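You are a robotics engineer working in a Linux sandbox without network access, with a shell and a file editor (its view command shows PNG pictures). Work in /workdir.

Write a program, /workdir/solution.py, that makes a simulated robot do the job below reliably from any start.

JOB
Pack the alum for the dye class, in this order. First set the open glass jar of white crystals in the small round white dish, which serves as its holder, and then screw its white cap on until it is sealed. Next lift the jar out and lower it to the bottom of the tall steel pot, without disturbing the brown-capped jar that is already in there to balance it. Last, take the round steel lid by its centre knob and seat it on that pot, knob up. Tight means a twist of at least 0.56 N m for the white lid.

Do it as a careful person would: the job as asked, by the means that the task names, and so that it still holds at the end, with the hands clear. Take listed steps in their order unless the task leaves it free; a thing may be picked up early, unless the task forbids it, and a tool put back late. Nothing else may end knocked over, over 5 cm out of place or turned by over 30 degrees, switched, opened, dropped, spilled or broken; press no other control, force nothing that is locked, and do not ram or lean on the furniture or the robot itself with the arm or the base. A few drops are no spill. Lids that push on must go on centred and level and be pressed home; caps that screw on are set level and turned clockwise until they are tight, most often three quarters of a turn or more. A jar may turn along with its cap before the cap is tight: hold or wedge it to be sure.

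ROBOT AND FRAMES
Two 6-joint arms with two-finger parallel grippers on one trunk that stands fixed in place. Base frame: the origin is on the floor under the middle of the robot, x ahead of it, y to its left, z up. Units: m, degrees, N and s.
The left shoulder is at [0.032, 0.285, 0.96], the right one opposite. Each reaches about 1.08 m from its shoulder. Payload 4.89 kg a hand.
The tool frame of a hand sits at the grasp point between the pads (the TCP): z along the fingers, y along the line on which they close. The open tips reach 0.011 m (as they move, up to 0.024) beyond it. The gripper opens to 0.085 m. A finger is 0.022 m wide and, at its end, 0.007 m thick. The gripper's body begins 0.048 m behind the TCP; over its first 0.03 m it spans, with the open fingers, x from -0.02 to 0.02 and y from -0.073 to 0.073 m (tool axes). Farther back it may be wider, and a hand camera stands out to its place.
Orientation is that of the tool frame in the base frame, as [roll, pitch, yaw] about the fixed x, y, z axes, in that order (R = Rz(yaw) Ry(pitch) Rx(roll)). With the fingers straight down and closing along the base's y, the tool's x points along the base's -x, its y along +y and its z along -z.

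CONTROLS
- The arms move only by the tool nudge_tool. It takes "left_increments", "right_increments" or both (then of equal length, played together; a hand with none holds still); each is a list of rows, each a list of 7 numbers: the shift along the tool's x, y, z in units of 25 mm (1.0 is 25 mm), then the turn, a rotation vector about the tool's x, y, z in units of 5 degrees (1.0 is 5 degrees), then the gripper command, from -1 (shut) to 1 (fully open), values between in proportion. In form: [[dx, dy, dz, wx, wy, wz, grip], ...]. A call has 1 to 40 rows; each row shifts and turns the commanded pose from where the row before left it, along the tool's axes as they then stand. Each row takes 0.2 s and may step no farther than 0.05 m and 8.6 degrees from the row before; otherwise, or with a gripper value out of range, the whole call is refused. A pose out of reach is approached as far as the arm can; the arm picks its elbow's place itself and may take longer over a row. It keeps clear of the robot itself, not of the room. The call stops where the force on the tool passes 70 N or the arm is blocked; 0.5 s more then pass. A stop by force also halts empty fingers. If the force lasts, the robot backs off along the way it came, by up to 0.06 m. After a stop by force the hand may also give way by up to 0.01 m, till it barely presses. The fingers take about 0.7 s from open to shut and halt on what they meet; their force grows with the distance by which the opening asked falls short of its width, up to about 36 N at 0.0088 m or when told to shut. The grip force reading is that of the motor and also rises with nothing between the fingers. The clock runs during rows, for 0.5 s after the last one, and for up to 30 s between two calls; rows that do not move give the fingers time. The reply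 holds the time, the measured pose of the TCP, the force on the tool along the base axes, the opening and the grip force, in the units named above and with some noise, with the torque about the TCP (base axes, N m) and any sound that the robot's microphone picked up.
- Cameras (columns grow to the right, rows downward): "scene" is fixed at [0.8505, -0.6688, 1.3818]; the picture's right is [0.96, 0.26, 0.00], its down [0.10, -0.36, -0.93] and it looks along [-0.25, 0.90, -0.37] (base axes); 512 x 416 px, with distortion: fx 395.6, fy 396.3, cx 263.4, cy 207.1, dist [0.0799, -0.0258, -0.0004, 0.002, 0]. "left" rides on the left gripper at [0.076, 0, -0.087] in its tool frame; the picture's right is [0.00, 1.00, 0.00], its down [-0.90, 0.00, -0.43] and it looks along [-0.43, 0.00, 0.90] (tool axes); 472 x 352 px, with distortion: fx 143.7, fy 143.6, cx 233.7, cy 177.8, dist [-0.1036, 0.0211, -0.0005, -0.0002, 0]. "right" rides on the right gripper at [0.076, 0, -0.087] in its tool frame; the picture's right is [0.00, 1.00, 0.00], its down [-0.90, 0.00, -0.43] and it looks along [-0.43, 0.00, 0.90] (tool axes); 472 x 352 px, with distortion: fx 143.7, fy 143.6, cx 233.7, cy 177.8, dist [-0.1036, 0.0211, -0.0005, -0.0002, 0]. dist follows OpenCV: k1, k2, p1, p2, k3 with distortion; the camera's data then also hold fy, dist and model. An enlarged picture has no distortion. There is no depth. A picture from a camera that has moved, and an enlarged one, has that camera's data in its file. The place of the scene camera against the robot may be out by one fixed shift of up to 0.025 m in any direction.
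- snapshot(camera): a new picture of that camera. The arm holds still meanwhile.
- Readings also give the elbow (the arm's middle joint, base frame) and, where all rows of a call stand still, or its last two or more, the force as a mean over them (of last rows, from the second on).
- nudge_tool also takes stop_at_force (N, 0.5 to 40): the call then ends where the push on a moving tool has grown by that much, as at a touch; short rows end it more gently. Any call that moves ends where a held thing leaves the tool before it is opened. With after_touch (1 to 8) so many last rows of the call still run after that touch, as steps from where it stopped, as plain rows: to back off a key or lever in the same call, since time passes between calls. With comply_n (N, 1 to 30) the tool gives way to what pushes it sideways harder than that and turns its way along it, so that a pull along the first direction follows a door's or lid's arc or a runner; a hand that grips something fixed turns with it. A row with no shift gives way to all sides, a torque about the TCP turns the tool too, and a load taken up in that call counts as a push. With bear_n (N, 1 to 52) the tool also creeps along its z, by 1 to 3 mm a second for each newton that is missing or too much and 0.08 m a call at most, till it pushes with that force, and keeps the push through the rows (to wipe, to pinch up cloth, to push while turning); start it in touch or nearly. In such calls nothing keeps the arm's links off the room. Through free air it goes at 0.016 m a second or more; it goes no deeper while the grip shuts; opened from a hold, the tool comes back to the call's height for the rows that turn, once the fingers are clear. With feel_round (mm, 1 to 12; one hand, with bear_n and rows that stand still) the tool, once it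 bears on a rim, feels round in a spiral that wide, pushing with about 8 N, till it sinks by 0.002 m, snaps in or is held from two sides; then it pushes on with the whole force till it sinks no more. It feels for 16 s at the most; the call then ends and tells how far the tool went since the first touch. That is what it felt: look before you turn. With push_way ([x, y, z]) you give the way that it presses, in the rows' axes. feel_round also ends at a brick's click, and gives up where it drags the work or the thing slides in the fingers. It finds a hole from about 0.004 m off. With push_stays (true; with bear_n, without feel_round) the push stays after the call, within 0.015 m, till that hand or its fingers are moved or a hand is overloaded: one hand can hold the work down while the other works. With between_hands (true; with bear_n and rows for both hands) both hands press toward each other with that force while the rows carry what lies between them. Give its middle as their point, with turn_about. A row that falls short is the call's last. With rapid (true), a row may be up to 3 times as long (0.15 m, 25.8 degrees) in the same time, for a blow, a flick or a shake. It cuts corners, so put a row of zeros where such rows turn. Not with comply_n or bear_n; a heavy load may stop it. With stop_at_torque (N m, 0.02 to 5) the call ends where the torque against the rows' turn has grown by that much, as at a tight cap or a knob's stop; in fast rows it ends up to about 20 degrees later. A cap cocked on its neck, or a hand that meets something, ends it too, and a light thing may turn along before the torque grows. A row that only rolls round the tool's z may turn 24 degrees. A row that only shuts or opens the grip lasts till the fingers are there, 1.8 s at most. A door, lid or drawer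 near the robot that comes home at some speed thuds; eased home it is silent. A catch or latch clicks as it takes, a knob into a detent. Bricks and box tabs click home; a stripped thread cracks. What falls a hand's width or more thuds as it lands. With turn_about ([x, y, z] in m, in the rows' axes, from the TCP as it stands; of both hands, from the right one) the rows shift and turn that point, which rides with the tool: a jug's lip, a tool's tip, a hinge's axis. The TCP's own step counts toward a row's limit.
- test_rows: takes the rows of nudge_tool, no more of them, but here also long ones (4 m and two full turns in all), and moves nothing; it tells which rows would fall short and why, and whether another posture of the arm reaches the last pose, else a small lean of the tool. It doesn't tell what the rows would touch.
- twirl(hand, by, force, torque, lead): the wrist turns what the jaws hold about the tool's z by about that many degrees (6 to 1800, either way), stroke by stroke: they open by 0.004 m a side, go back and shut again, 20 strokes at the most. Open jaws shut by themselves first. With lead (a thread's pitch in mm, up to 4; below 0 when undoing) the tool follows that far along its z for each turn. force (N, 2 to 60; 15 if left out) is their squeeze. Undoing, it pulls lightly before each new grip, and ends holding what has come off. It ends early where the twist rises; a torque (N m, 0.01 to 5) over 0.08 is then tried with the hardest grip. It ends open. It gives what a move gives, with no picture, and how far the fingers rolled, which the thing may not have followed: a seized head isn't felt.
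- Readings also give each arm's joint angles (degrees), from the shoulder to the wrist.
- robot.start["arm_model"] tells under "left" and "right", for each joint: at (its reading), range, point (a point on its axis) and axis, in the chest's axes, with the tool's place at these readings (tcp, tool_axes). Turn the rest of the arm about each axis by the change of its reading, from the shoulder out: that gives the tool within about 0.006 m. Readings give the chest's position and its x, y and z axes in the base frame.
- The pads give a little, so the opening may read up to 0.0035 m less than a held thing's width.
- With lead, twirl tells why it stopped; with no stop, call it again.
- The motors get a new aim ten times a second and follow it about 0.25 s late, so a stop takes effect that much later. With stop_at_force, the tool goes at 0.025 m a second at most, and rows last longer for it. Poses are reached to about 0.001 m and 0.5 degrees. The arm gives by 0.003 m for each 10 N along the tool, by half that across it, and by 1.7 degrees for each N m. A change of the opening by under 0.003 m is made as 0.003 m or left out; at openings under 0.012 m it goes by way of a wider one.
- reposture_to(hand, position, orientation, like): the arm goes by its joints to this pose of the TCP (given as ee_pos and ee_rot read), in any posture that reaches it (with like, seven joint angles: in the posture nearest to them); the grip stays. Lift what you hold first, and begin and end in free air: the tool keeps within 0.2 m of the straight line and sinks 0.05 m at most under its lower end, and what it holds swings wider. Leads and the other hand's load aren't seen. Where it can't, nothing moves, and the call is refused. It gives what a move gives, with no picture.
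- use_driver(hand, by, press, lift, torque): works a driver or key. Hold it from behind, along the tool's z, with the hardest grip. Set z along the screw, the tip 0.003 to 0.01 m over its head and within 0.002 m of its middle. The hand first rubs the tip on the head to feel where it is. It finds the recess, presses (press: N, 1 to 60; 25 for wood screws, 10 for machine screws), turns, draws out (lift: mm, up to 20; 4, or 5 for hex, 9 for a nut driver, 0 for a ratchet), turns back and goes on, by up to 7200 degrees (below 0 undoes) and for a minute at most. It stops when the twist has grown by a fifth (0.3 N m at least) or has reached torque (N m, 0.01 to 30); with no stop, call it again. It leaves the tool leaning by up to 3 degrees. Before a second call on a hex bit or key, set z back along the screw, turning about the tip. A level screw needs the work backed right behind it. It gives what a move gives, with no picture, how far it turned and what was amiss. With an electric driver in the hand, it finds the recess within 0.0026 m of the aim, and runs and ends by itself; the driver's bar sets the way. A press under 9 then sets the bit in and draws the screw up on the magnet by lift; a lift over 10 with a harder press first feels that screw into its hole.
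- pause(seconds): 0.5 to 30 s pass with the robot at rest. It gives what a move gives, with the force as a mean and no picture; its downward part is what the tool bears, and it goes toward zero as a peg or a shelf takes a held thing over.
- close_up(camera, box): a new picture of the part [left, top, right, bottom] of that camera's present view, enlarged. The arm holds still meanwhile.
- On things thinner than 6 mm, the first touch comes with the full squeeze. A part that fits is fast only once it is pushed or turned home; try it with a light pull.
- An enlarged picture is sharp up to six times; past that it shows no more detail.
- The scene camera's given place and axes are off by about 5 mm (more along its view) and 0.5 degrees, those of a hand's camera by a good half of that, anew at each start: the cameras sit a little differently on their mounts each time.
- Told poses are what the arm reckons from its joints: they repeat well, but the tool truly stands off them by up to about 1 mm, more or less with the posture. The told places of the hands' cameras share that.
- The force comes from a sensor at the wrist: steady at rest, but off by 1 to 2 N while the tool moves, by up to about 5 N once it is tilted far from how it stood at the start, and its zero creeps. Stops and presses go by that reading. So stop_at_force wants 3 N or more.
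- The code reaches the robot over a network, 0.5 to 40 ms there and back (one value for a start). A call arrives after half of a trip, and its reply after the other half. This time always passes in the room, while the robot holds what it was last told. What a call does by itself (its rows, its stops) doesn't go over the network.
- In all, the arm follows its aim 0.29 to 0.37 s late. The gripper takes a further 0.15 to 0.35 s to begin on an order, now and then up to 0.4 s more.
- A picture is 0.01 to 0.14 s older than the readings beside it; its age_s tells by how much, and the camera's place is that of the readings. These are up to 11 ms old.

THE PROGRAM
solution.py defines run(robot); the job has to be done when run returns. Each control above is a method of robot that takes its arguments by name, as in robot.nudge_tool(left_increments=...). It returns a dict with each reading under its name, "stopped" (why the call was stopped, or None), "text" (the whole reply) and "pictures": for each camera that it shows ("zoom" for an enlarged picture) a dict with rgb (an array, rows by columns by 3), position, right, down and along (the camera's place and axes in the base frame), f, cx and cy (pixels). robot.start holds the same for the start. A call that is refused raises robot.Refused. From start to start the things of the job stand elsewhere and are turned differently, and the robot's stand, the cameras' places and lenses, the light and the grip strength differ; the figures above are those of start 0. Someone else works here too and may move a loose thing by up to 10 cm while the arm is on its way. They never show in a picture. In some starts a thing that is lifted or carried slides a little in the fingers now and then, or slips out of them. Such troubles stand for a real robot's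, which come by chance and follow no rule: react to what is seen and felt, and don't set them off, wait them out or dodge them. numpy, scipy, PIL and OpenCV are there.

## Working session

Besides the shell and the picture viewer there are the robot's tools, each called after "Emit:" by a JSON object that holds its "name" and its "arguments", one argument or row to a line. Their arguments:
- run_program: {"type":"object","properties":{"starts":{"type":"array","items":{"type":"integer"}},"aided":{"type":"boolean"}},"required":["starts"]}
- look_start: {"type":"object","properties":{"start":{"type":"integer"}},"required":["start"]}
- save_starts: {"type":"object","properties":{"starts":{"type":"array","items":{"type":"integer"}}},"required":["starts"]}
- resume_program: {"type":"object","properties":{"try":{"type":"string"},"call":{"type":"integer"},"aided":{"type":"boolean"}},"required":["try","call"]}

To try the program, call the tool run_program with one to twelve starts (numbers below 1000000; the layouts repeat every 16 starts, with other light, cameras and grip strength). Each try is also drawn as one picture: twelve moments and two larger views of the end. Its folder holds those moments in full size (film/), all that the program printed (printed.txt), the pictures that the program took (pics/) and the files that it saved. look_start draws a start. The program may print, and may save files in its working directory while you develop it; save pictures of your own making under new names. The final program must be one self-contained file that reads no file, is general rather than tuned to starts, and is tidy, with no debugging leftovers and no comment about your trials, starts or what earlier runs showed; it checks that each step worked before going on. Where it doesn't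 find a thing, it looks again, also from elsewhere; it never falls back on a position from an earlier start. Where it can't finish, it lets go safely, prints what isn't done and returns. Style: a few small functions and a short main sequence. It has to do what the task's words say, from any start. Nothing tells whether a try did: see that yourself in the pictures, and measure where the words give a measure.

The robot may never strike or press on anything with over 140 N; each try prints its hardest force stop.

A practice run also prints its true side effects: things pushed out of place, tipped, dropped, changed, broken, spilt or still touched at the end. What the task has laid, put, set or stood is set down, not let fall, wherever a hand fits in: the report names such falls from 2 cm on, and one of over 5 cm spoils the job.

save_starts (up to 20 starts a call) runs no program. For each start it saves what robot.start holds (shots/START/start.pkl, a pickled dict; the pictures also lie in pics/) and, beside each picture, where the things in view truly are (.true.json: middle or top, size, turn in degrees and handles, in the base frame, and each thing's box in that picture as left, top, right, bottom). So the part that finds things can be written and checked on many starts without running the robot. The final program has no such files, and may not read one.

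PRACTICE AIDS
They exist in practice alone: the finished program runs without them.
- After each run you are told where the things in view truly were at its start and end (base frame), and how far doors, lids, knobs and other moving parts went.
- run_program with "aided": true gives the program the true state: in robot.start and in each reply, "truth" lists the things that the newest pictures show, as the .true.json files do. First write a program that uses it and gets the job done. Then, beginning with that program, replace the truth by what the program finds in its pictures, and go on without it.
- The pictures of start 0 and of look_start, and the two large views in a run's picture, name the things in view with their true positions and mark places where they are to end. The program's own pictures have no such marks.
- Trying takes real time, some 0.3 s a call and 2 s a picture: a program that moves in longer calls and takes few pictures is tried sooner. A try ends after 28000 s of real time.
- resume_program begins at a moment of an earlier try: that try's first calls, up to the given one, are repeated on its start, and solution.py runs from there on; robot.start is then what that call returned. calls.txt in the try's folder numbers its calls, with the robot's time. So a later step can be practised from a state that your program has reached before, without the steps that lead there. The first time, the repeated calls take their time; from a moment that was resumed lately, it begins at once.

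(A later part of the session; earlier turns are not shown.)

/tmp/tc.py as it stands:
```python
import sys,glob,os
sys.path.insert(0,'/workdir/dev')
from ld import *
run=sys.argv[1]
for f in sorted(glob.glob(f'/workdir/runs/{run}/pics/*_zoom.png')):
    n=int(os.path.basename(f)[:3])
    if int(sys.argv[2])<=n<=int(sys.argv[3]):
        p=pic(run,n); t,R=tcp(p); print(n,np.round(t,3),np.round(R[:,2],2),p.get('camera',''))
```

View /tmp/show.png

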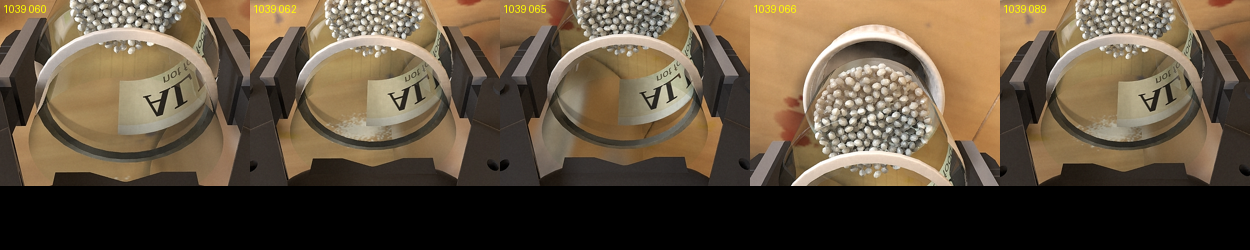

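```bash
cd /workdir; cp /tmp/v1.py dev/v1.py; cmp solution.py dev/sol_v8.py && echo same
```

```text
same
```

Emit:
{"name": "run_program", "arguments": {
  "starts": [1052,1053,1054,1055,1056,1057,1058,1059,1060,1061,1062,1063]
}}

```text
start 1052: the program ran to its end; ended at 413 s after 212 calls; force stops 0; side effects: none; picture: runs/028_start1052/film.png
truly, at the start (base frame, m): alum jar middle [0.631, -0.255, 0.909], turned 101.0 degrees; weighing dish top [0.63, -0.092, 0.868], turned 124.0 degrees; mordant pot middle [0.887, -0.13, 0.956], turned -91.0 degrees; stock pot lid middle [0.821, 0.226, 0.89], turned -94.0 degrees
truly, at the end (base frame, m): alum jar middle [0.917, -0.166, 0.914], turned 83.0 degrees; weighing dish top [0.63, -0.092, 0.868], turned 124.0 degrees; mordant pot middle [0.887, -0.13, 0.956], turned -91.0 degrees; stock pot lid middle [0.886, -0.13, 1.074], turned -115.0 degrees; tongs middle [0.665, 0.654, 0.875], turned -90.0 degrees
truly, parts that move: right hot plate heat dial turns from 210 (shut) to 0 (open) degrees: 210 at the start, 210 to 210 on the way, 210 at the end; woad dye bottle pump slides from 0 (shut) to 13 (open) mm: -0 at the start, -0 to -0 on the way, -0 at the end; weld dye bottle pump slides from 0 (shut) to 13 (open) mm: -0 at the start, -0 to -0 on the way, -0 at the end; dye bench second drawer slides from 0 (shut) to 340 (open) mm: 0 at the start, 0 to 0 on the way, 0 at the end; kitchen scale tare button slides from 0 (shut) to 2 (open) mm: -0 at the start, -0 to -0 on the way, -0 at the end; dye bench third drawer slides from 0 (shut) to 340 (open) mm: 0 at the start, 0 to 0 on the way, 0 at the end; small spray bottle trigger turns from 0 (shut) to 20 (open) degrees: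 -0 at the start, -0 to -0 on the way, -0 at the end; madder dye bottle pump slides from 0 (shut) to 13 (open) mm: -0 at the start, -0 to -0 on the way, -0 at the end
The cap is sealed with a twist of 0.83 N m.
The alum is packed.

start 1053: the program ran to its end; ended at 421 s after 210 calls; force stops 0; side effects: none; picture: runs/028_start1053/film.png
truly, at the start (base frame, m): alum jar middle [0.607, -0.104, 0.909], turned -98.0 degrees; weighing dish top [0.614, 0.074, 0.868], turned 119.0 degrees; mordant pot middle [0.887, -0.03, 0.956], turned -91.0 degrees; stock pot lid middle [0.703, 0.34, 0.89], turned -112.0 degrees
truly, at the end (base frame, m): alum jar middle [0.904, -0.067, 0.914], turned -104.0 degrees; weighing dish top [0.614, 0.074, 0.868], turned 119.0 degrees; mordant pot middle [0.887, -0.03, 0.956], turned -91.0 degrees; stock pot lid middle [0.886, -0.031, 1.075], turned -137.0 degrees; kitchen scale middle [0.77, -0.4, 0.869], turned -90.0 degrees
truly, parts that move: woad dye bottle pump slides from 0 (shut) to 13 (open) mm: -0 at the start, -0 to -0 on the way, -0 at the end; dye bench second drawer slides from 0 (shut) to 340 (open) mm: 0 at the start, 0 to 0 on the way, 0 at the end; dye bench third drawer slides from 0 (shut) to 340 (open) mm: 0 at the start, 0 to 0 on the way, 0 at the end; weld dye bottle pump slides from 0 (shut) to 13 (open) mm: -0 at the start, -0 to -0 on the way, -0 at the end; small spray bottle trigger turns from 0 (shut) to 20 (open) degrees: -0 at the start, -0 to -0 on the way, -0 at the end; madder dye bottle pump slides from 0 (shut) to 13 (open) mm: -0 at the start, -0 to -0 on the way, -0 at the end; right hot plate heat dial turns from 210 (shut) to 0 (open) degrees: 210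 at the start, 210 to 210 on the way, 210 at the end; dye bench first drawer slides from 0 (shut) to 340 (open) mm: 0 at the start, 0 to 0 on the way, 0 at the end
The cap is sealed with a twist of 0.84 N m.
The alum is packed.

start 1054: the program ran to its end; ended at 435 s after 227 calls; force stops 0; side effects: none; picture: runs/028_start1054/film.png
truly, at the start (base frame, m): alum jar middle [0.708, -0.042, 0.909], turned -70.0 degrees; weighing dish top [0.65, 0.163, 0.868], turned 137.0 degrees; mordant pot middle [0.887, 0.07, 0.956], turned -91.0 degrees; stock pot lid middle [0.833, 0.451, 0.89], turned 33.0 degrees
truly, at the end (base frame, m): alum jar middle [0.91, 0.027, 0.914], turned -150.0 degrees; weighing dish top [0.647, 0.172, 0.868], turned 134.0 degrees; mordant pot middle [0.887, 0.07, 0.956], turned -91.0 degrees; stock pot lid middle [0.887, 0.07, 1.074], turned 8.0 degrees; sponge middle [0.7, -0.56, 0.876]; weighing dish middle [0.647, 0.172, 0.883], turned 134.0 degrees
truly, parts that move: woad dye bottle pump slides from 0 (shut) to 13 (open) mm: -0 at the start, -0 to -0 on the way, -0 at the end; small spray bottle trigger turns from 0 (shut) to 20 (open) degrees: -0 at the start, -0 to -0 on the way, -0 at the end; kitchen scale tare button slides from 0 (shut) to 2 (open) mm: -0 at the start, -0 to -0 on the way, -0 at the end; dye bench second drawer slides from 0 (shut) to 340 (open) mm: 0 at the start, 0 to 0 on the way, 0 at the end; dye bench third drawer slides from 0 (shut) to 340 (open) mm: 0 at the start, 0 to 0 on the way, 0 at the end; weld dye bottle pump slides from 0 (shut) to 13 (open) mm: -0 at the start, -0 to -0 on the way, -0 at the end; madder dye bottle pump slides from 0 (shut) to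 13 (open) mm: -0 at the start, -0 to -0 on the way, -0 at the end; right hot plate heat dial turns from 210 (shut) to 0 (open) degrees: 210 at the start, 210 to 210 on the way, 210 at the end
Setback in setting the jar in the dish: the right hand was stopped: stopped in row 15 (right hand): the held thing left the tool; the commanded pose is now the measured one
The cap is sealed with a twist of 0.84 N m.
The alum is packed.

start 1055: the program ran to its end; ended at 451 s after 227 calls; force stops 0; side effects: none; picture: runs/028_start1055/film.png
truly, at the start (base frame, m): alum jar middle [0.753, -0.181, 0.909], turned 142.0 degrees; weighing dish top [0.724, -0.048, 0.868], turned 90.0 degrees; mordant pot middle [0.937, -0.08, 0.956], turned -91.0 degrees; stock pot lid middle [0.788, 0.244, 0.89], turned 9.0 degrees
truly, at the end (base frame, m): weighing dish top [0.724, -0.048, 0.868], turned 90.0 degrees; mordant pot middle [0.937, -0.08, 0.956], turned -91.0 degrees; stock pot lid middle [0.936, -0.08, 1.075], turned -11.0 degrees
truly, parts that move: woad dye bottle pump slides from 0 (shut) to 13 (open) mm: -0 at the start, -0 to -0 on the way, -0 at the end; dye bench second drawer slides from 0 (shut) to 340 (open) mm: 0 at the start, 0 to 0 on the way, 0 at the end; kitchen scale tare button slides from 0 (shut) to 2 (open) mm: -0 at the start, -0 to -0 on the way, -0 at the end; dye bench third drawer slides from 0 (shut) to 340 (open) mm: 0 at the start, 0 to 0 on the way, 0 at the end; weld dye bottle pump slides from 0 (shut) to 13 (open) mm: -0 at the start, -0 to -0 on the way, -0 at the end; small spray bottle trigger turns from 0 (shut) to 20 (open) degrees: -0 at the start, -0 to -0 on the way, -0 at the end; madder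 dye bottle pump slides from 0 (shut) to 13 (open) mm: -0 at the start, -0 to -0 on the way, -0 at the end; right hot plate heat dial turns from 210 (shut) to 0 (open) degrees: 210 at the start, 210 to 210 on the way, 210 at the end
The cap is sealed with a twist of 0.85 N m.
Setback in seating the lid on the pot: the left hand was stopped: stopped in row 10 (left hand): the held thing left the tool; the commanded pose is now the measured one
The alum is packed.

start 1056: the program ran to its end; ended at 420 s after 211 calls; force stops 0; side effects: none; picture: runs/028_start1056/film.png
truly, at the start (base frame, m): alum jar middle [0.619, -0.065, 0.909], turned 104.0 degrees; weighing dish top [0.687, 0.059, 0.868], turned 27.0 degrees; mordant pot middle [0.887, 0.02, 0.956], turned -91.0 degrees; stock pot lid middle [0.746, 0.407, 0.89], turned -71.0 degrees
truly, at the end (base frame, m): alum jar middle [0.918, -0.016, 0.914], turned 104.0 degrees; weighing dish top [0.687, 0.059, 0.868], turned 27.0 degrees; mordant pot middle [0.887, 0.02, 0.956], turned -91.0 degrees; stock pot lid middle [0.886, 0.02, 1.075], turned -99.0 degrees; sponge middle [0.7, -0.61, 0.876]; kitchen scale middle [0.77, -0.35, 0.869], turned -90.0 degrees
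truly, parts that move: woad dye bottle pump slides from 0 (shut) to 13 (open) mm: -0 at the start, -0 to -0 on the way, -0 at the end; dye bench second drawer slides from 0 (shut) to 340 (open) mm: 0 at the start, 0 to 0 on the way, 0 at the end; weld dye bottle pump slides from 0 (shut) to 13 (open) mm: -0 at the start, -0 to -0 on the way, -0 at the end; dye bench third drawer slides from 0 (shut) to 340 (open) mm: 0 at the start, 0 to 0 on the way, 0 at the end; small spray bottle trigger turns from 0 (shut) to 20 (open) degrees: -0 at the start, -0 to -0 on the way, -0 at the end; madder dye bottle pump slides from 0 (shut) to 13 (open) mm: -0 at the start, -0 to -0 on the way, -0 at the end; right hot plate heat dial turns from 210 (shut) to 0 (open) degrees: 210 at the start, 210 to 210 on the way, 210 at the end; dye bench first drawer slides from 0 (shut) to 340 (open) mm: 0 at the start, 0 to 0 on the way, 0 at the end
The cap is sealed with a twist of 0.82 N m.
The alum is packed.

start 1057: the program ran to its end; ended at 454 s after 229 calls; force stops 0; side effects: none; picture: runs/028_start1057/film.png
truly, at the start (base frame, m): alum jar middle [0.644, -0.175, 0.909], turned 91.0 degrees; weighing dish top [0.669, -0.004, 0.868], turned -17.0 degrees; mordant pot middle [0.887, -0.13, 0.956], turned -91.0 degrees; stock pot lid middle [0.805, 0.261, 0.89], turned -58.0 degrees
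truly, at the end (base frame, m): alum jar middle [0.919, -0.168, 0.914], turned 40.0 degrees; weighing dish top [0.669, -0.004, 0.868], turned -17.0 degrees; mordant pot middle [0.887, -0.13, 0.956], turned -91.0 degrees; stock pot lid middle [0.886, -0.13, 1.075], turned -82.0 degrees; tongs middle [0.665, 0.654, 0.875], turned -90.0 degrees
truly, parts that move: right hot plate heat dial turns from 210 (shut) to 0 (open) degrees: 210 at the start, 210 to 210 on the way, 210 at the end; woad dye bottle pump slides from 0 (shut) to 13 (open) mm: -0 at the start, -0 to -0 on the way, -0 at the end; weld dye bottle pump slides from 0 (shut) to 13 (open) mm: -0 at the start, -0 to -0 on the way, -0 at the end; dye bench second drawer slides from 0 (shut) to 340 (open) mm: 0 at the start, 0 to 0 on the way, 0 at the end; kitchen scale tare button slides from 0 (shut) to 2 (open) mm: -0 at the start, -0 to -0 on the way, -0 at the end; dye bench third drawer slides from 0 (shut) to 340 (open) mm: 0 at the start, 0 to 0 on the way, 0 at the end; small spray bottle trigger turns from 0 (shut) to 20 (open) degrees: -0 at the start, -0 to -0 on the way, -0 at the end; madder dye bottle pump slides from 0 (shut) to 13 (open) mm: -0 at the start, -0 to -0 on the way, -0 at the end
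Setback in setting the jar in the dish: the right hand was stopped: stopped in row 9 (right hand): the held thing left the tool; the commanded pose is now the measured one
The cap is sealed with a twist of 0.84 N m.
The alum is packed.

start 1058: the program ran to its end; ended at 704 s after 330 calls; force stops 0; side effects: none; picture: runs/028_start1058/film.png
truly, at the start (base frame, m): alum jar middle [0.596, -0.204, 0.909], turned -177.0 degrees; weighing dish top [0.618, -0.096, 0.868], turned 0.0 degrees; mordant pot middle [0.887, -0.13, 0.956], turned -91.0 degrees; stock pot lid middle [0.758, 0.259, 0.89], turned 31.0 degrees
truly, at the end (base frame, m): alum jar middle [0.916, -0.167, 0.914], turned 106.0 degrees; weighing dish top [0.618, -0.096, 0.868], turned 0.0 degrees; mordant pot middle [0.887, -0.13, 0.956], turned -91.0 degrees; stock pot lid middle [0.886, -0.13, 1.075], turned 14.0 degrees; tongs middle [0.665, 0.654, 0.875], turned -90.0 degrees
truly, parts that move: right hot plate heat dial turns from 210 (shut) to 0 (open) degrees: 210 at the start, 210 to 210 on the way, 210 at the end; woad dye bottle pump slides from 0 (shut) to 13 (open) mm: -0 at the start, -0 to -0 on the way, -0 at the end; weld dye bottle pump slides from 0 (shut) to 13 (open) mm: -0 at the start, -0 to -0 on the way, -0 at the end; dye bench second drawer slides from 0 (shut) to 340 (open) mm: 0 at the start, 0 to 0 on the way, 0 at the end; kitchen scale tare button slides from 0 (shut) to 2 (open) mm: -0 at the start, -0 to -0 on the way, -0 at the end; dye bench third drawer slides from 0 (shut) to 340 (open) mm: 0 at the start, 0 to 0 on the way, 0 at the end; small spray bottle trigger turns from 0 (shut) to 20 (open) degrees: -0 at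 the start, -0 to -0 on the way, -0 at the end; madder dye bottle pump slides from 0 (shut) to 13 (open) mm: -0 at the start, -0 to -0 on the way, -0 at the end
Setback in setting the jar in the dish: the right hand was stopped: stopped in row 9 (right hand): the held thing left the tool; the commanded pose is now the measured one
The cap is sealed with a twist of 0.86 N m.
Setback in seating the lid on the pot: the left hand was stopped: stopped in row 8 (left hand): the held thing left the tool; the commanded pose is now the measured one
Setback in seating the lid on the pot: the steel lid has tipped in the fingers
Setback in seating the lid on the pot: the steel lid has tipped in the fingers
Setback in seating the lid on the pot: the left hand was stopped: stopped in row 11 (left hand): the held thing left the tool; the commanded pose is now the measured one
The alum is packed.

start 1059: the program ran to its end; ended at 421 s after 209 calls; force stops 0; side effects: none; picture: runs/028_start1059/film.png
truly, at the start (base frame, m): alum jar middle [0.703, -0.141, 0.909], turned 146.0 degrees; weighing dish top [0.618, 0.013, 0.868], turned 146.0 degrees; mordant pot middle [0.887, -0.03, 0.956], turned -91.0 degrees; stock pot lid middle [0.722, 0.36, 0.89], turned 133.0 degrees
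truly, at the end (base frame, m): alum jar middle [0.904, -0.069, 0.914], turned 144.0 degrees; weighing dish top [0.618, 0.012, 0.868], turned 146.0 degrees; mordant pot middle [0.887, -0.03, 0.956], turned -91.0 degrees; stock pot lid middle [0.887, -0.029, 1.074], turned 107.0 degrees; kitchen scale middle [0.77, -0.4, 0.869], turned -90.0 degrees
truly, parts that move: woad dye bottle pump slides from 0 (shut) to 13 (open) mm: -0 at the start, -0 to -0 on the way, -0 at the end; dye bench second drawer slides from 0 (shut) to 340 (open) mm: 0 at the start, 0 to 0 on the way, 0 at the end; dye bench third drawer slides from 0 (shut) to 340 (open) mm: 0 at the start, 0 to 0 on the way, 0 at the end; weld dye bottle pump slides from 0 (shut) to 13 (open) mm: -0 at the start, -0 to -0 on the way, -0 at the end; small spray bottle trigger turns from 0 (shut) to 20 (open) degrees: -0 at the start, -0 to -0 on the way, -0 at the end; madder dye bottle pump slides from 0 (shut) to 13 (open) mm: -0 at the start, -0 to -0 on the way, -0 at the end; right hot plate heat dial turns from 210 (shut) to 0 (open) degrees: 210 at the start, 210 to 210 on the way, 210 at the end; dye bench first drawer slides from 0 (shut) to 340 (open) mm: 0 at the start, 0 to 0 on the way, 0 at the end
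The cap is sealed with a twist of 0.85 N m.
The alum is packed.

start 1060: the program ran to its end; ended at 413 s after 218 calls; force stops 0; side effects: none; picture: runs/028_start1060/film.png
truly, at the start (base frame, m): alum jar middle [0.742, -0.079, 0.909], turned -43.0 degrees; weighing dish top [0.75, 0.061, 0.868], turned -156.0 degrees; mordant pot middle [0.937, 0.02, 0.956], turned -91.0 degrees; stock pot lid middle [0.736, 0.437, 0.89], turned -3.0 degrees
truly, at the end (base frame, m): alum jar middle [0.945, -0.018, 0.914], turned -53.0 degrees; weighing dish top [0.75, 0.061, 0.868], turned -156.0 degrees; mordant pot middle [0.937, 0.02, 0.956], turned -91.0 degrees; stock pot lid middle [0.935, 0.019, 1.075], turned -33.0 degrees
truly, parts that move: woad dye bottle pump slides from 0 (shut) to 13 (open) mm: -0 at the start, -0 to -0 on the way, -0 at the end; weld dye bottle pump slides from 0 (shut) to 13 (open) mm: -0 at the start, -0 to -0 on the way, -0 at the end; dye bench second drawer slides from 0 (shut) to 340 (open) mm: 0 at the start, 0 to 0 on the way, 0 at the end; dye bench third drawer slides from 0 (shut) to 340 (open) mm: 0 at the start, 0 to 0 on the way, 0 at the end; small spray bottle trigger turns from 0 (shut) to 20 (open) degrees: -0 at the start, -0 to -0 on the way, -0 at the end; madder dye bottle pump slides from 0 (shut) to 13 (open) mm: -0 at the start, -0 to -0 on the way, -0 at the end; right hot plate heat dial turns from 210 (shut) to 0 (open) degrees: 210 at the start, 210 to 210 on the way, 210 at the end; dye bench first drawer slides from 0 (shut) to 340 (open) mm: 0 at the start, 0 to 0 on the way, 0 at the end
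The cap is sealed with a twist of 0.82 N m.
The alum is packed.

start 1061: the program ran to its end; ended at 457 s after 228 calls; force stops 0; side effects: none; picture: runs/028_start1061/film.png
truly, at the start (base frame, m): alum jar middle [0.703, -0.151, 0.909], turned -58.0 degrees; weighing dish top [0.619, -0.041, 0.868], turned -90.0 degrees; mordant pot middle [0.887, -0.13, 0.956], turned -91.0 degrees; stock pot lid middle [0.802, 0.273, 0.89], turned -67.0 degrees
truly, at the end (base frame, m): weighing dish top [0.619, -0.041, 0.868], turned -90.0 degrees; mordant pot middle [0.887, -0.13, 0.956], turned -91.0 degrees; stock pot lid middle [0.886, -0.13, 1.074], turned -89.0 degrees; tongs middle [0.665, 0.654, 0.875], turned -90.0 degrees; right hot plate heat dial middle [0.774, 0.565, 0.903], turned to 210.0 degrees (shut 210.0, open 0.0)
truly, parts that move: right hot plate heat dial turns from 210 (shut) to 0 (open) degrees: 210 at the start, 210 to 210 on the way, 210 at the end; woad dye bottle pump slides from 0 (shut) to 13 (open) mm: -0 at the start, -0 to -0 on the way, -0 at the end; weld dye bottle pump slides from 0 (shut) to 13 (open) mm: -0 at the start, -0 to -0 on the way, -0 at the end; dye bench second drawer slides from 0 (shut) to 340 (open) mm: 0 at the start, 0 to 0 on the way, 0 at the end; kitchen scale tare button slides from 0 (shut) to 2 (open) mm: -0 at the start, -0 to -0 on the way, -0 at the end; dye bench third drawer slides from 0 (shut) to 340 (open) mm: 0 at the start, 0 to 0 on the way, 0 at the end; small spray bottle trigger turns from 0 (shut) to 20 (open) degrees: -0 at the start, -0 to -0 on the way, -0 at the end; madder dye bottle pump slides from 0 (shut) to 13 (open) mm: -0 at the start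, -0 to -0 on the way, -0 at the end
The cap is sealed with a twist of 0.82 N m.
Setback in seating the lid on the pot: the steel lid is no longer where it was
The alum is packed.

start 1062: the program ran to its end; ended at 418 s after 217 calls; force stops 0; side effects: none; picture: runs/028_start1062/film.png
truly, at the start (base frame, m): alum jar middle [0.672, -0.163, 0.909], turned 99.0 degrees; weighing dish top [0.737, -0.043, 0.868], turned 65.0 degrees; mordant pot middle [0.937, -0.08, 0.956], turned -91.0 degrees; stock pot lid middle [0.869, 0.27, 0.89], turned -61.0 degrees
truly, at the end (base frame, m): alum jar middle [0.968, -0.125, 0.914], turned 82.0 degrees; weighing dish top [0.737, -0.043, 0.868], turned 65.0 degrees; mordant pot middle [0.937, -0.08, 0.956], turned -91.0 degrees; stock pot lid middle [0.936, -0.08, 1.074], turned -83.0 degrees
truly, parts that move: woad dye bottle pump slides from 0 (shut) to 13 (open) mm: -0 at the start, -0 to -0 on the way, -0 at the end; dye bench second drawer slides from 0 (shut) to 340 (open) mm: 0 at the start, 0 to 0 on the way, 0 at the end; weld dye bottle pump slides from 0 (shut) to 13 (open) mm: -0 at the start, -0 to -0 on the way, -0 at the end; kitchen scale tare button slides from 0 (shut) to 2 (open) mm: -0 at the start, -0 to -0 on the way, -0 at the end; dye bench third drawer slides from 0 (shut) to 340 (open) mm: 0 at the start, 0 to 0 on the way, 0 at the end; small spray bottle trigger turns from 0 (shut) to 20 (open) degrees: -0 at the start, -0 to -0 on the way, -0 at the end; right hot plate heat dial turns from 210 (shut) to 0 (open) degrees: 210 at the start, 210 to 210 on the way, 210 at the end; madder dye bottle pump slides from 0 (shut) to 13 (open) mm: -0 at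 the start, -0 to -0 on the way, -0 at the end
The cap is sealed with a twist of 0.82 N m.
The alum is packed.

start 1063: the program ran to its end; ended at 414 s after 216 calls; force stops 0; side effects: none; picture: runs/028_start1063/film.png
truly, at the start (base frame, m): alum jar middle [0.605, -0.031, 0.909], turned 93.0 degrees; weighing dish top [0.634, 0.079, 0.868], turned 99.0 degrees; mordant pot middle [0.887, -0.03, 0.956], turned -91.0 degrees; stock pot lid middle [0.857, 0.344, 0.89], turned -21.0 degrees
truly, at the end (base frame, m): alum jar middle [0.905, -0.068, 0.914], turned 58.0 degrees; weighing dish top [0.634, 0.079, 0.868], turned 99.0 degrees; mordant pot middle [0.887, -0.03, 0.956], turned -91.0 degrees; stock pot lid middle [0.886, -0.03, 1.075], turned -46.0 degrees; kitchen scale middle [0.77, -0.4, 0.869], turned -90.0 degrees
truly, parts that move: woad dye bottle pump slides from 0 (shut) to 13 (open) mm: -0 at the start, -0 to -0 on the way, -0 at the end; dye bench second drawer slides from 0 (shut) to 340 (open) mm: 0 at the start, 0 to 0 on the way, 0 at the end; dye bench third drawer slides from 0 (shut) to 340 (open) mm: 0 at the start, 0 to 0 on the way, 0 at the end; weld dye bottle pump slides from 0 (shut) to 13 (open) mm: -0 at the start, -0 to -0 on the way, -0 at the end; small spray bottle trigger turns from 0 (shut) to 20 (open) degrees: -0 at the start, -0 to -0 on the way, -0 at the end; madder dye bottle pump slides from 0 (shut) to 13 (open) mm: -0 at the start, -0 to -0 on the way, -0 at the end; right hot plate heat dial turns from 210 (shut) to 0 (open) degrees: 210 at the start, 210 to 210 on the way, 210 at the end; dye bench first drawer slides from 0 (shut) to 340 (open) mm: 0 at the start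, 0 to 0 on the way, 0 at the end
The cap is sealed with a twist of 0.85 N m.
The alum is packed.
```

```bash
cd /workdir && cmp solution.py dev/sol_v8.py && echo "solution.py = v8"; python3 dev/v1.py 028_start1055 028_start1061 028_start1054 028_start1058; cp /tmp/show.png /tmp/show_a.png; python3 /tmp/tc.py 028_start1054 48 100; grep -h Setback runs/027_*/printed.txt runs/028_*/printed.txt | sed 's/stopped in row [0-9]* //' | cut -c1-150 | sort | uniq -c; grep -l "left the tool" runs/027_*/printed.txt runs/028_*/printed.txt | wc -l; grep -h twist runs/027_*/printed.txt runs/028_*/printed.txt | sort | uniq -c
```

```text
solution.py = v8
028_start1055 [(array([ 0.9647, -0.1205,  0.8645]), np.float64(0.78)), (array([ 0.9712, -0.1245,  0.8596]), np.float64(0.78))]
028_start1061 [(array([ 0.9189, -0.1681,  0.8542]), np.float64(0.91)), (array([ 0.9212, -0.1676,  0.86  ]), np.float64(0.92))]
028_start1054 [(array([0.9127, 0.0259, 0.8602]), np.float64(0.96)), (array([0.9176, 0.024 , 0.8536]), np.float64(0.89))]
028_start1058 [(array([ 0.9221, -0.1679,  0.859 ]), np.float64(0.85)), (array([ 0.9188, -0.1662,  0.8593]), np.float64(0.85))]
48 [ 0.681 -0.049  1.176] [ 0. -0. -1.] 
52 [ 0.708 -0.042  0.992] [ 0.  0. -1.] 
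55 [ 0.709 -0.041  0.922] [ 0. -0. -1.] 
57 [ 0.708 -0.041  0.922] [ 0. -0. -1.] 
59 [ 0.708 -0.041  0.986] [ 0. -0. -1.] 
65 [0.645 0.13  1.119] [ 0.07  0.05 -1.  ] 
66 [0.645 0.13  1.119] [ 0.07  0.05 -1.  ] 
67 [0.645 0.13  1.119] [ 0.07  0.05 -1.  ] 
70 [0.651 0.164 1.075] [ 0.01  0.   -1.  ] 
75 [0.648 0.08  0.992] [ 0.  0. -1.] 
77 [0.648 0.08  0.922] [ 0.  0. -1.] 
80 [0.648 0.08  0.922] [ 0.  0. -1.] 
82 [0.648 0.08  0.983] [-0. -0. -1.] 
84 [0.649 0.173 0.985] [-0.  0. -1.] 
85 [0.649 0.173 0.984] [-0.  0. -1.] 
88 [0.648 0.173 0.984] [ 0.01 -0.   -1.  ] 
90 [0.648 0.173 0.942] [-0.  0. -1.] 
97 [0.635 0.164 1.119] [ 0.07  0.05 -1.  ] 
100 [ 0.671 -0.139  1.045] [ 0.01  0.   -1.  ] 
      1 Setback in lowering the jar into the pot: the left hand was stopped: (left hand): the held thing left the tool; the commanded pose is now the measured
      1 Setback in lowering the jar into the pot: the right hand was stopped: (right hand): the held thing left the tool; the commanded pose is now the measur
      1 Setback in seating the lid on the pot: the left hand was stopped: (left hand): the force on the tool changed by as much as was asked; the commanded po
      8 Setback in seating the lid on the pot: the left hand was stopped: (left hand): the held thing left the tool; the commanded pose is now the measured on
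      3 Setback in seating the lid on the pot: the steel lid has tipped in the fingers
      4 Setback in seating the lid on the pot: the steel lid is no longer where it was
      1 Setback in setting the jar in the dish: the jar is no longer where it was
      1 Setback in setting the jar in the dish: the right hand was stopped: (right hand): the force on the tool changed by as much as was asked; the commanded
      4 Setback in setting the jar in the dish: the right hand was stopped: (right hand): the held thing left the tool; the commanded pose is now the measured
10
      1 The cap is sealed with a twist of 0.80 N m.
      7 The cap is sealed with a twist of 0.82 N m.
      6 The cap is sealed with a twist of 0.83 N m.
      5 The cap is sealed with a twist of 0.84 N m.
      4 The cap is sealed with a twist of 0.85 N m.
      1 The cap is sealed with a twist of 0.86 N m.
```

View /tmp/show_a.png

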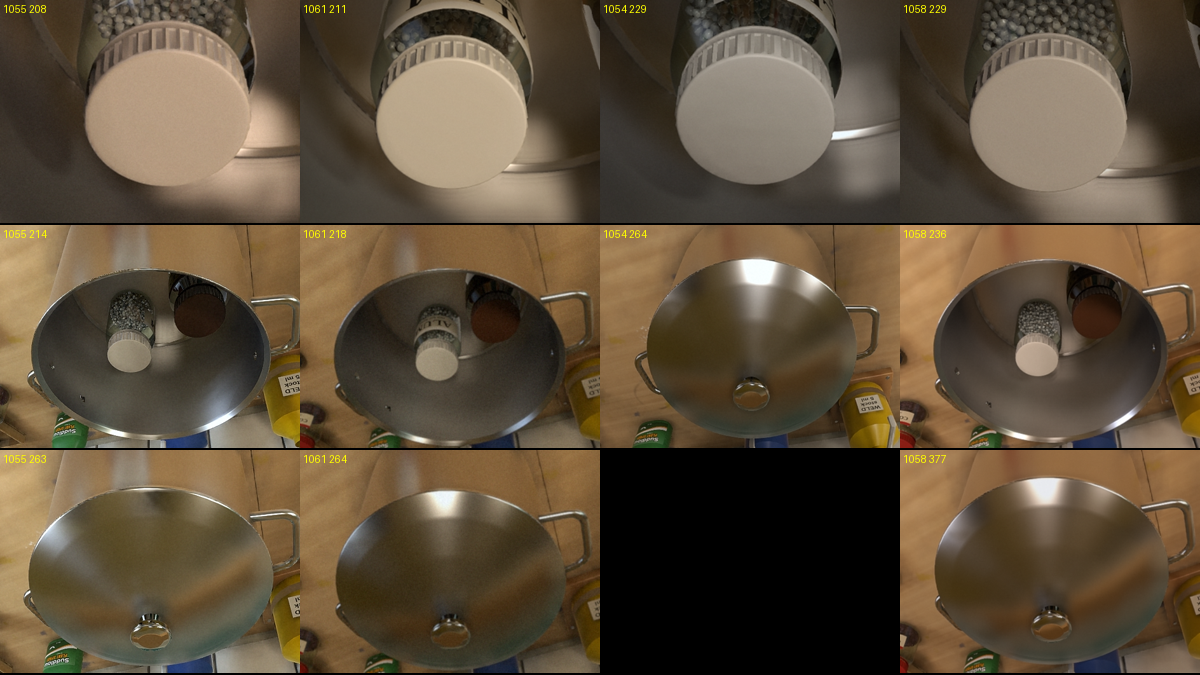

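View /workdir/runs/028_start1054/film.png

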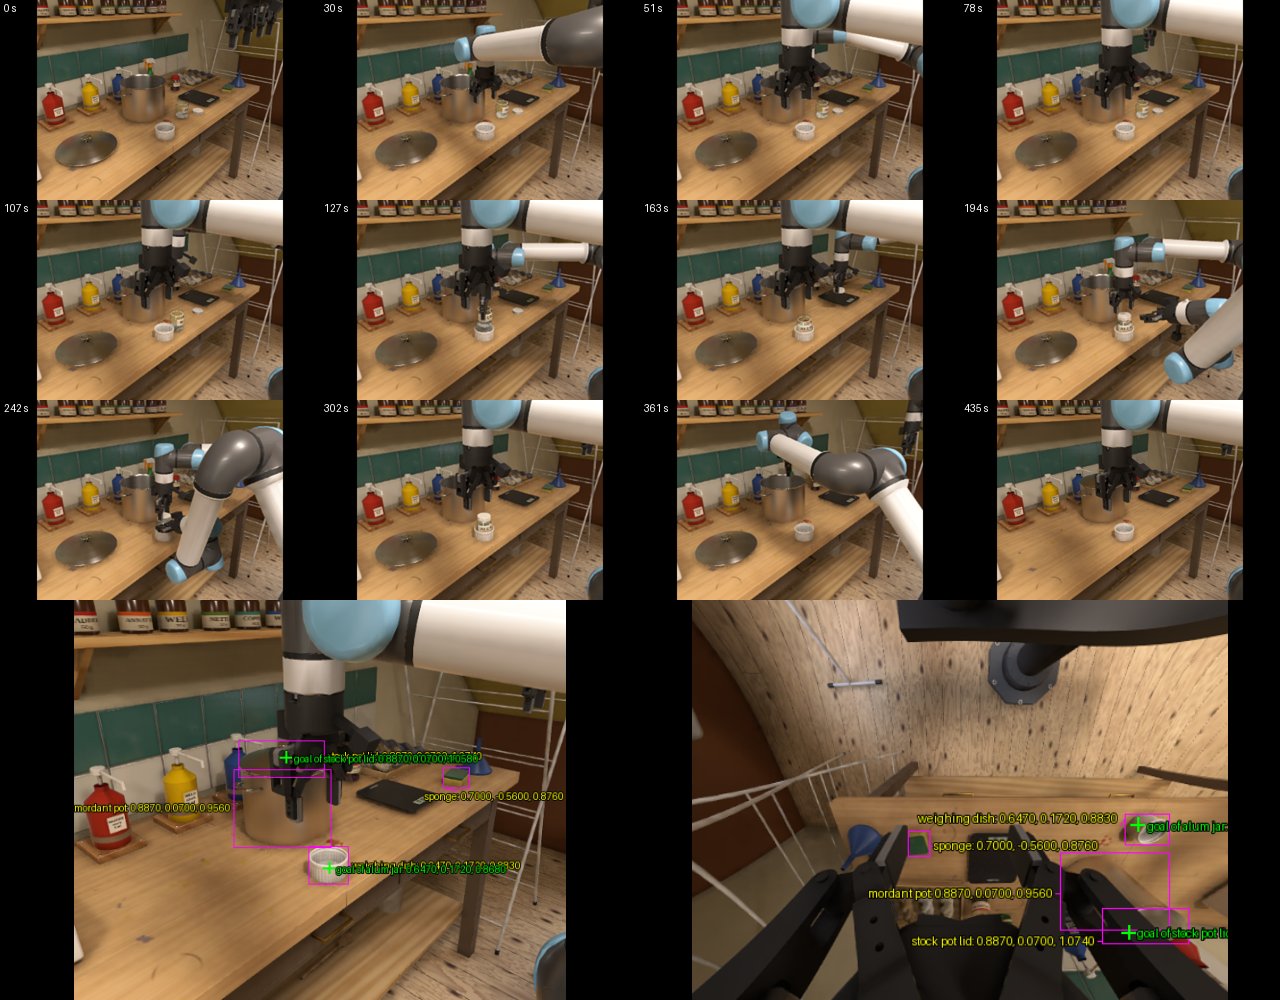

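```bash
cd /workdir && cmp solution.py runs/028_start1063/solution.py && echo "same as the tried program"; grep -nE "^(import|from) " solution.py; echo "file or truth use:"; grep -nE "\bopen\(|pickle|truth|imread|np\.load|\.save\(" solution.py; echo "comments:"; grep -nE "#" solution.py | grep -v -- "-----"
```

```text
same as the tried program
7:from collections import namedtuple
8:from itertools import product
10:import cv2
11:import numpy as np
12:from scipy.optimize import least_squares
13:from scipy.spatial.transform import Rotation
file or truth use:
comments:
16:BENCH = 0.86            # height of the bench top
17:DISH_FLOOR = 0.008      # inner floors above the feet of the dish and the pot
19:CAP_SEATED = 0.0895     # foot of the cap, where its thread begins, above the foot of the jar
20:LID_SEATED = 0.185      # foot of the seated lid above the foot of the pot
21:TWIST = 0.80            # N m to which the cap is turned, and the least that seals it
23:STROKE = 28             # degrees to each side through which the turning hand clears the holding one
27:# rings: the (radius, height) circles that make the outline, the main one first.
28:# mix: the blend of red, green and blue in which the thing stands out (None for bare steel).
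39:# width: of the part gripped. low: lowest corner of the pads above the thing's foot.
40:# past: how far the fingertips reach past its axis. opening: of the fingers on the way in.
48:# offset: a held thing's foot in the tool frame. trail: the poses passed since it was taken.
128:    if shape in (JAR, CAP, CLOSED_JAR):     # alike in size, but the crystals are grainy and the cap is smooth
353:        self.failed = []        # (place, heading) of grips that did not work, to come from another side
647:    if lower(hand, seat) > 0.003:       # on the rim: feel round until it sinks
854:    lower(hand, seat - (0.0015, 0, 0))      # a little short of the spouts: the lid's taper centres it
```

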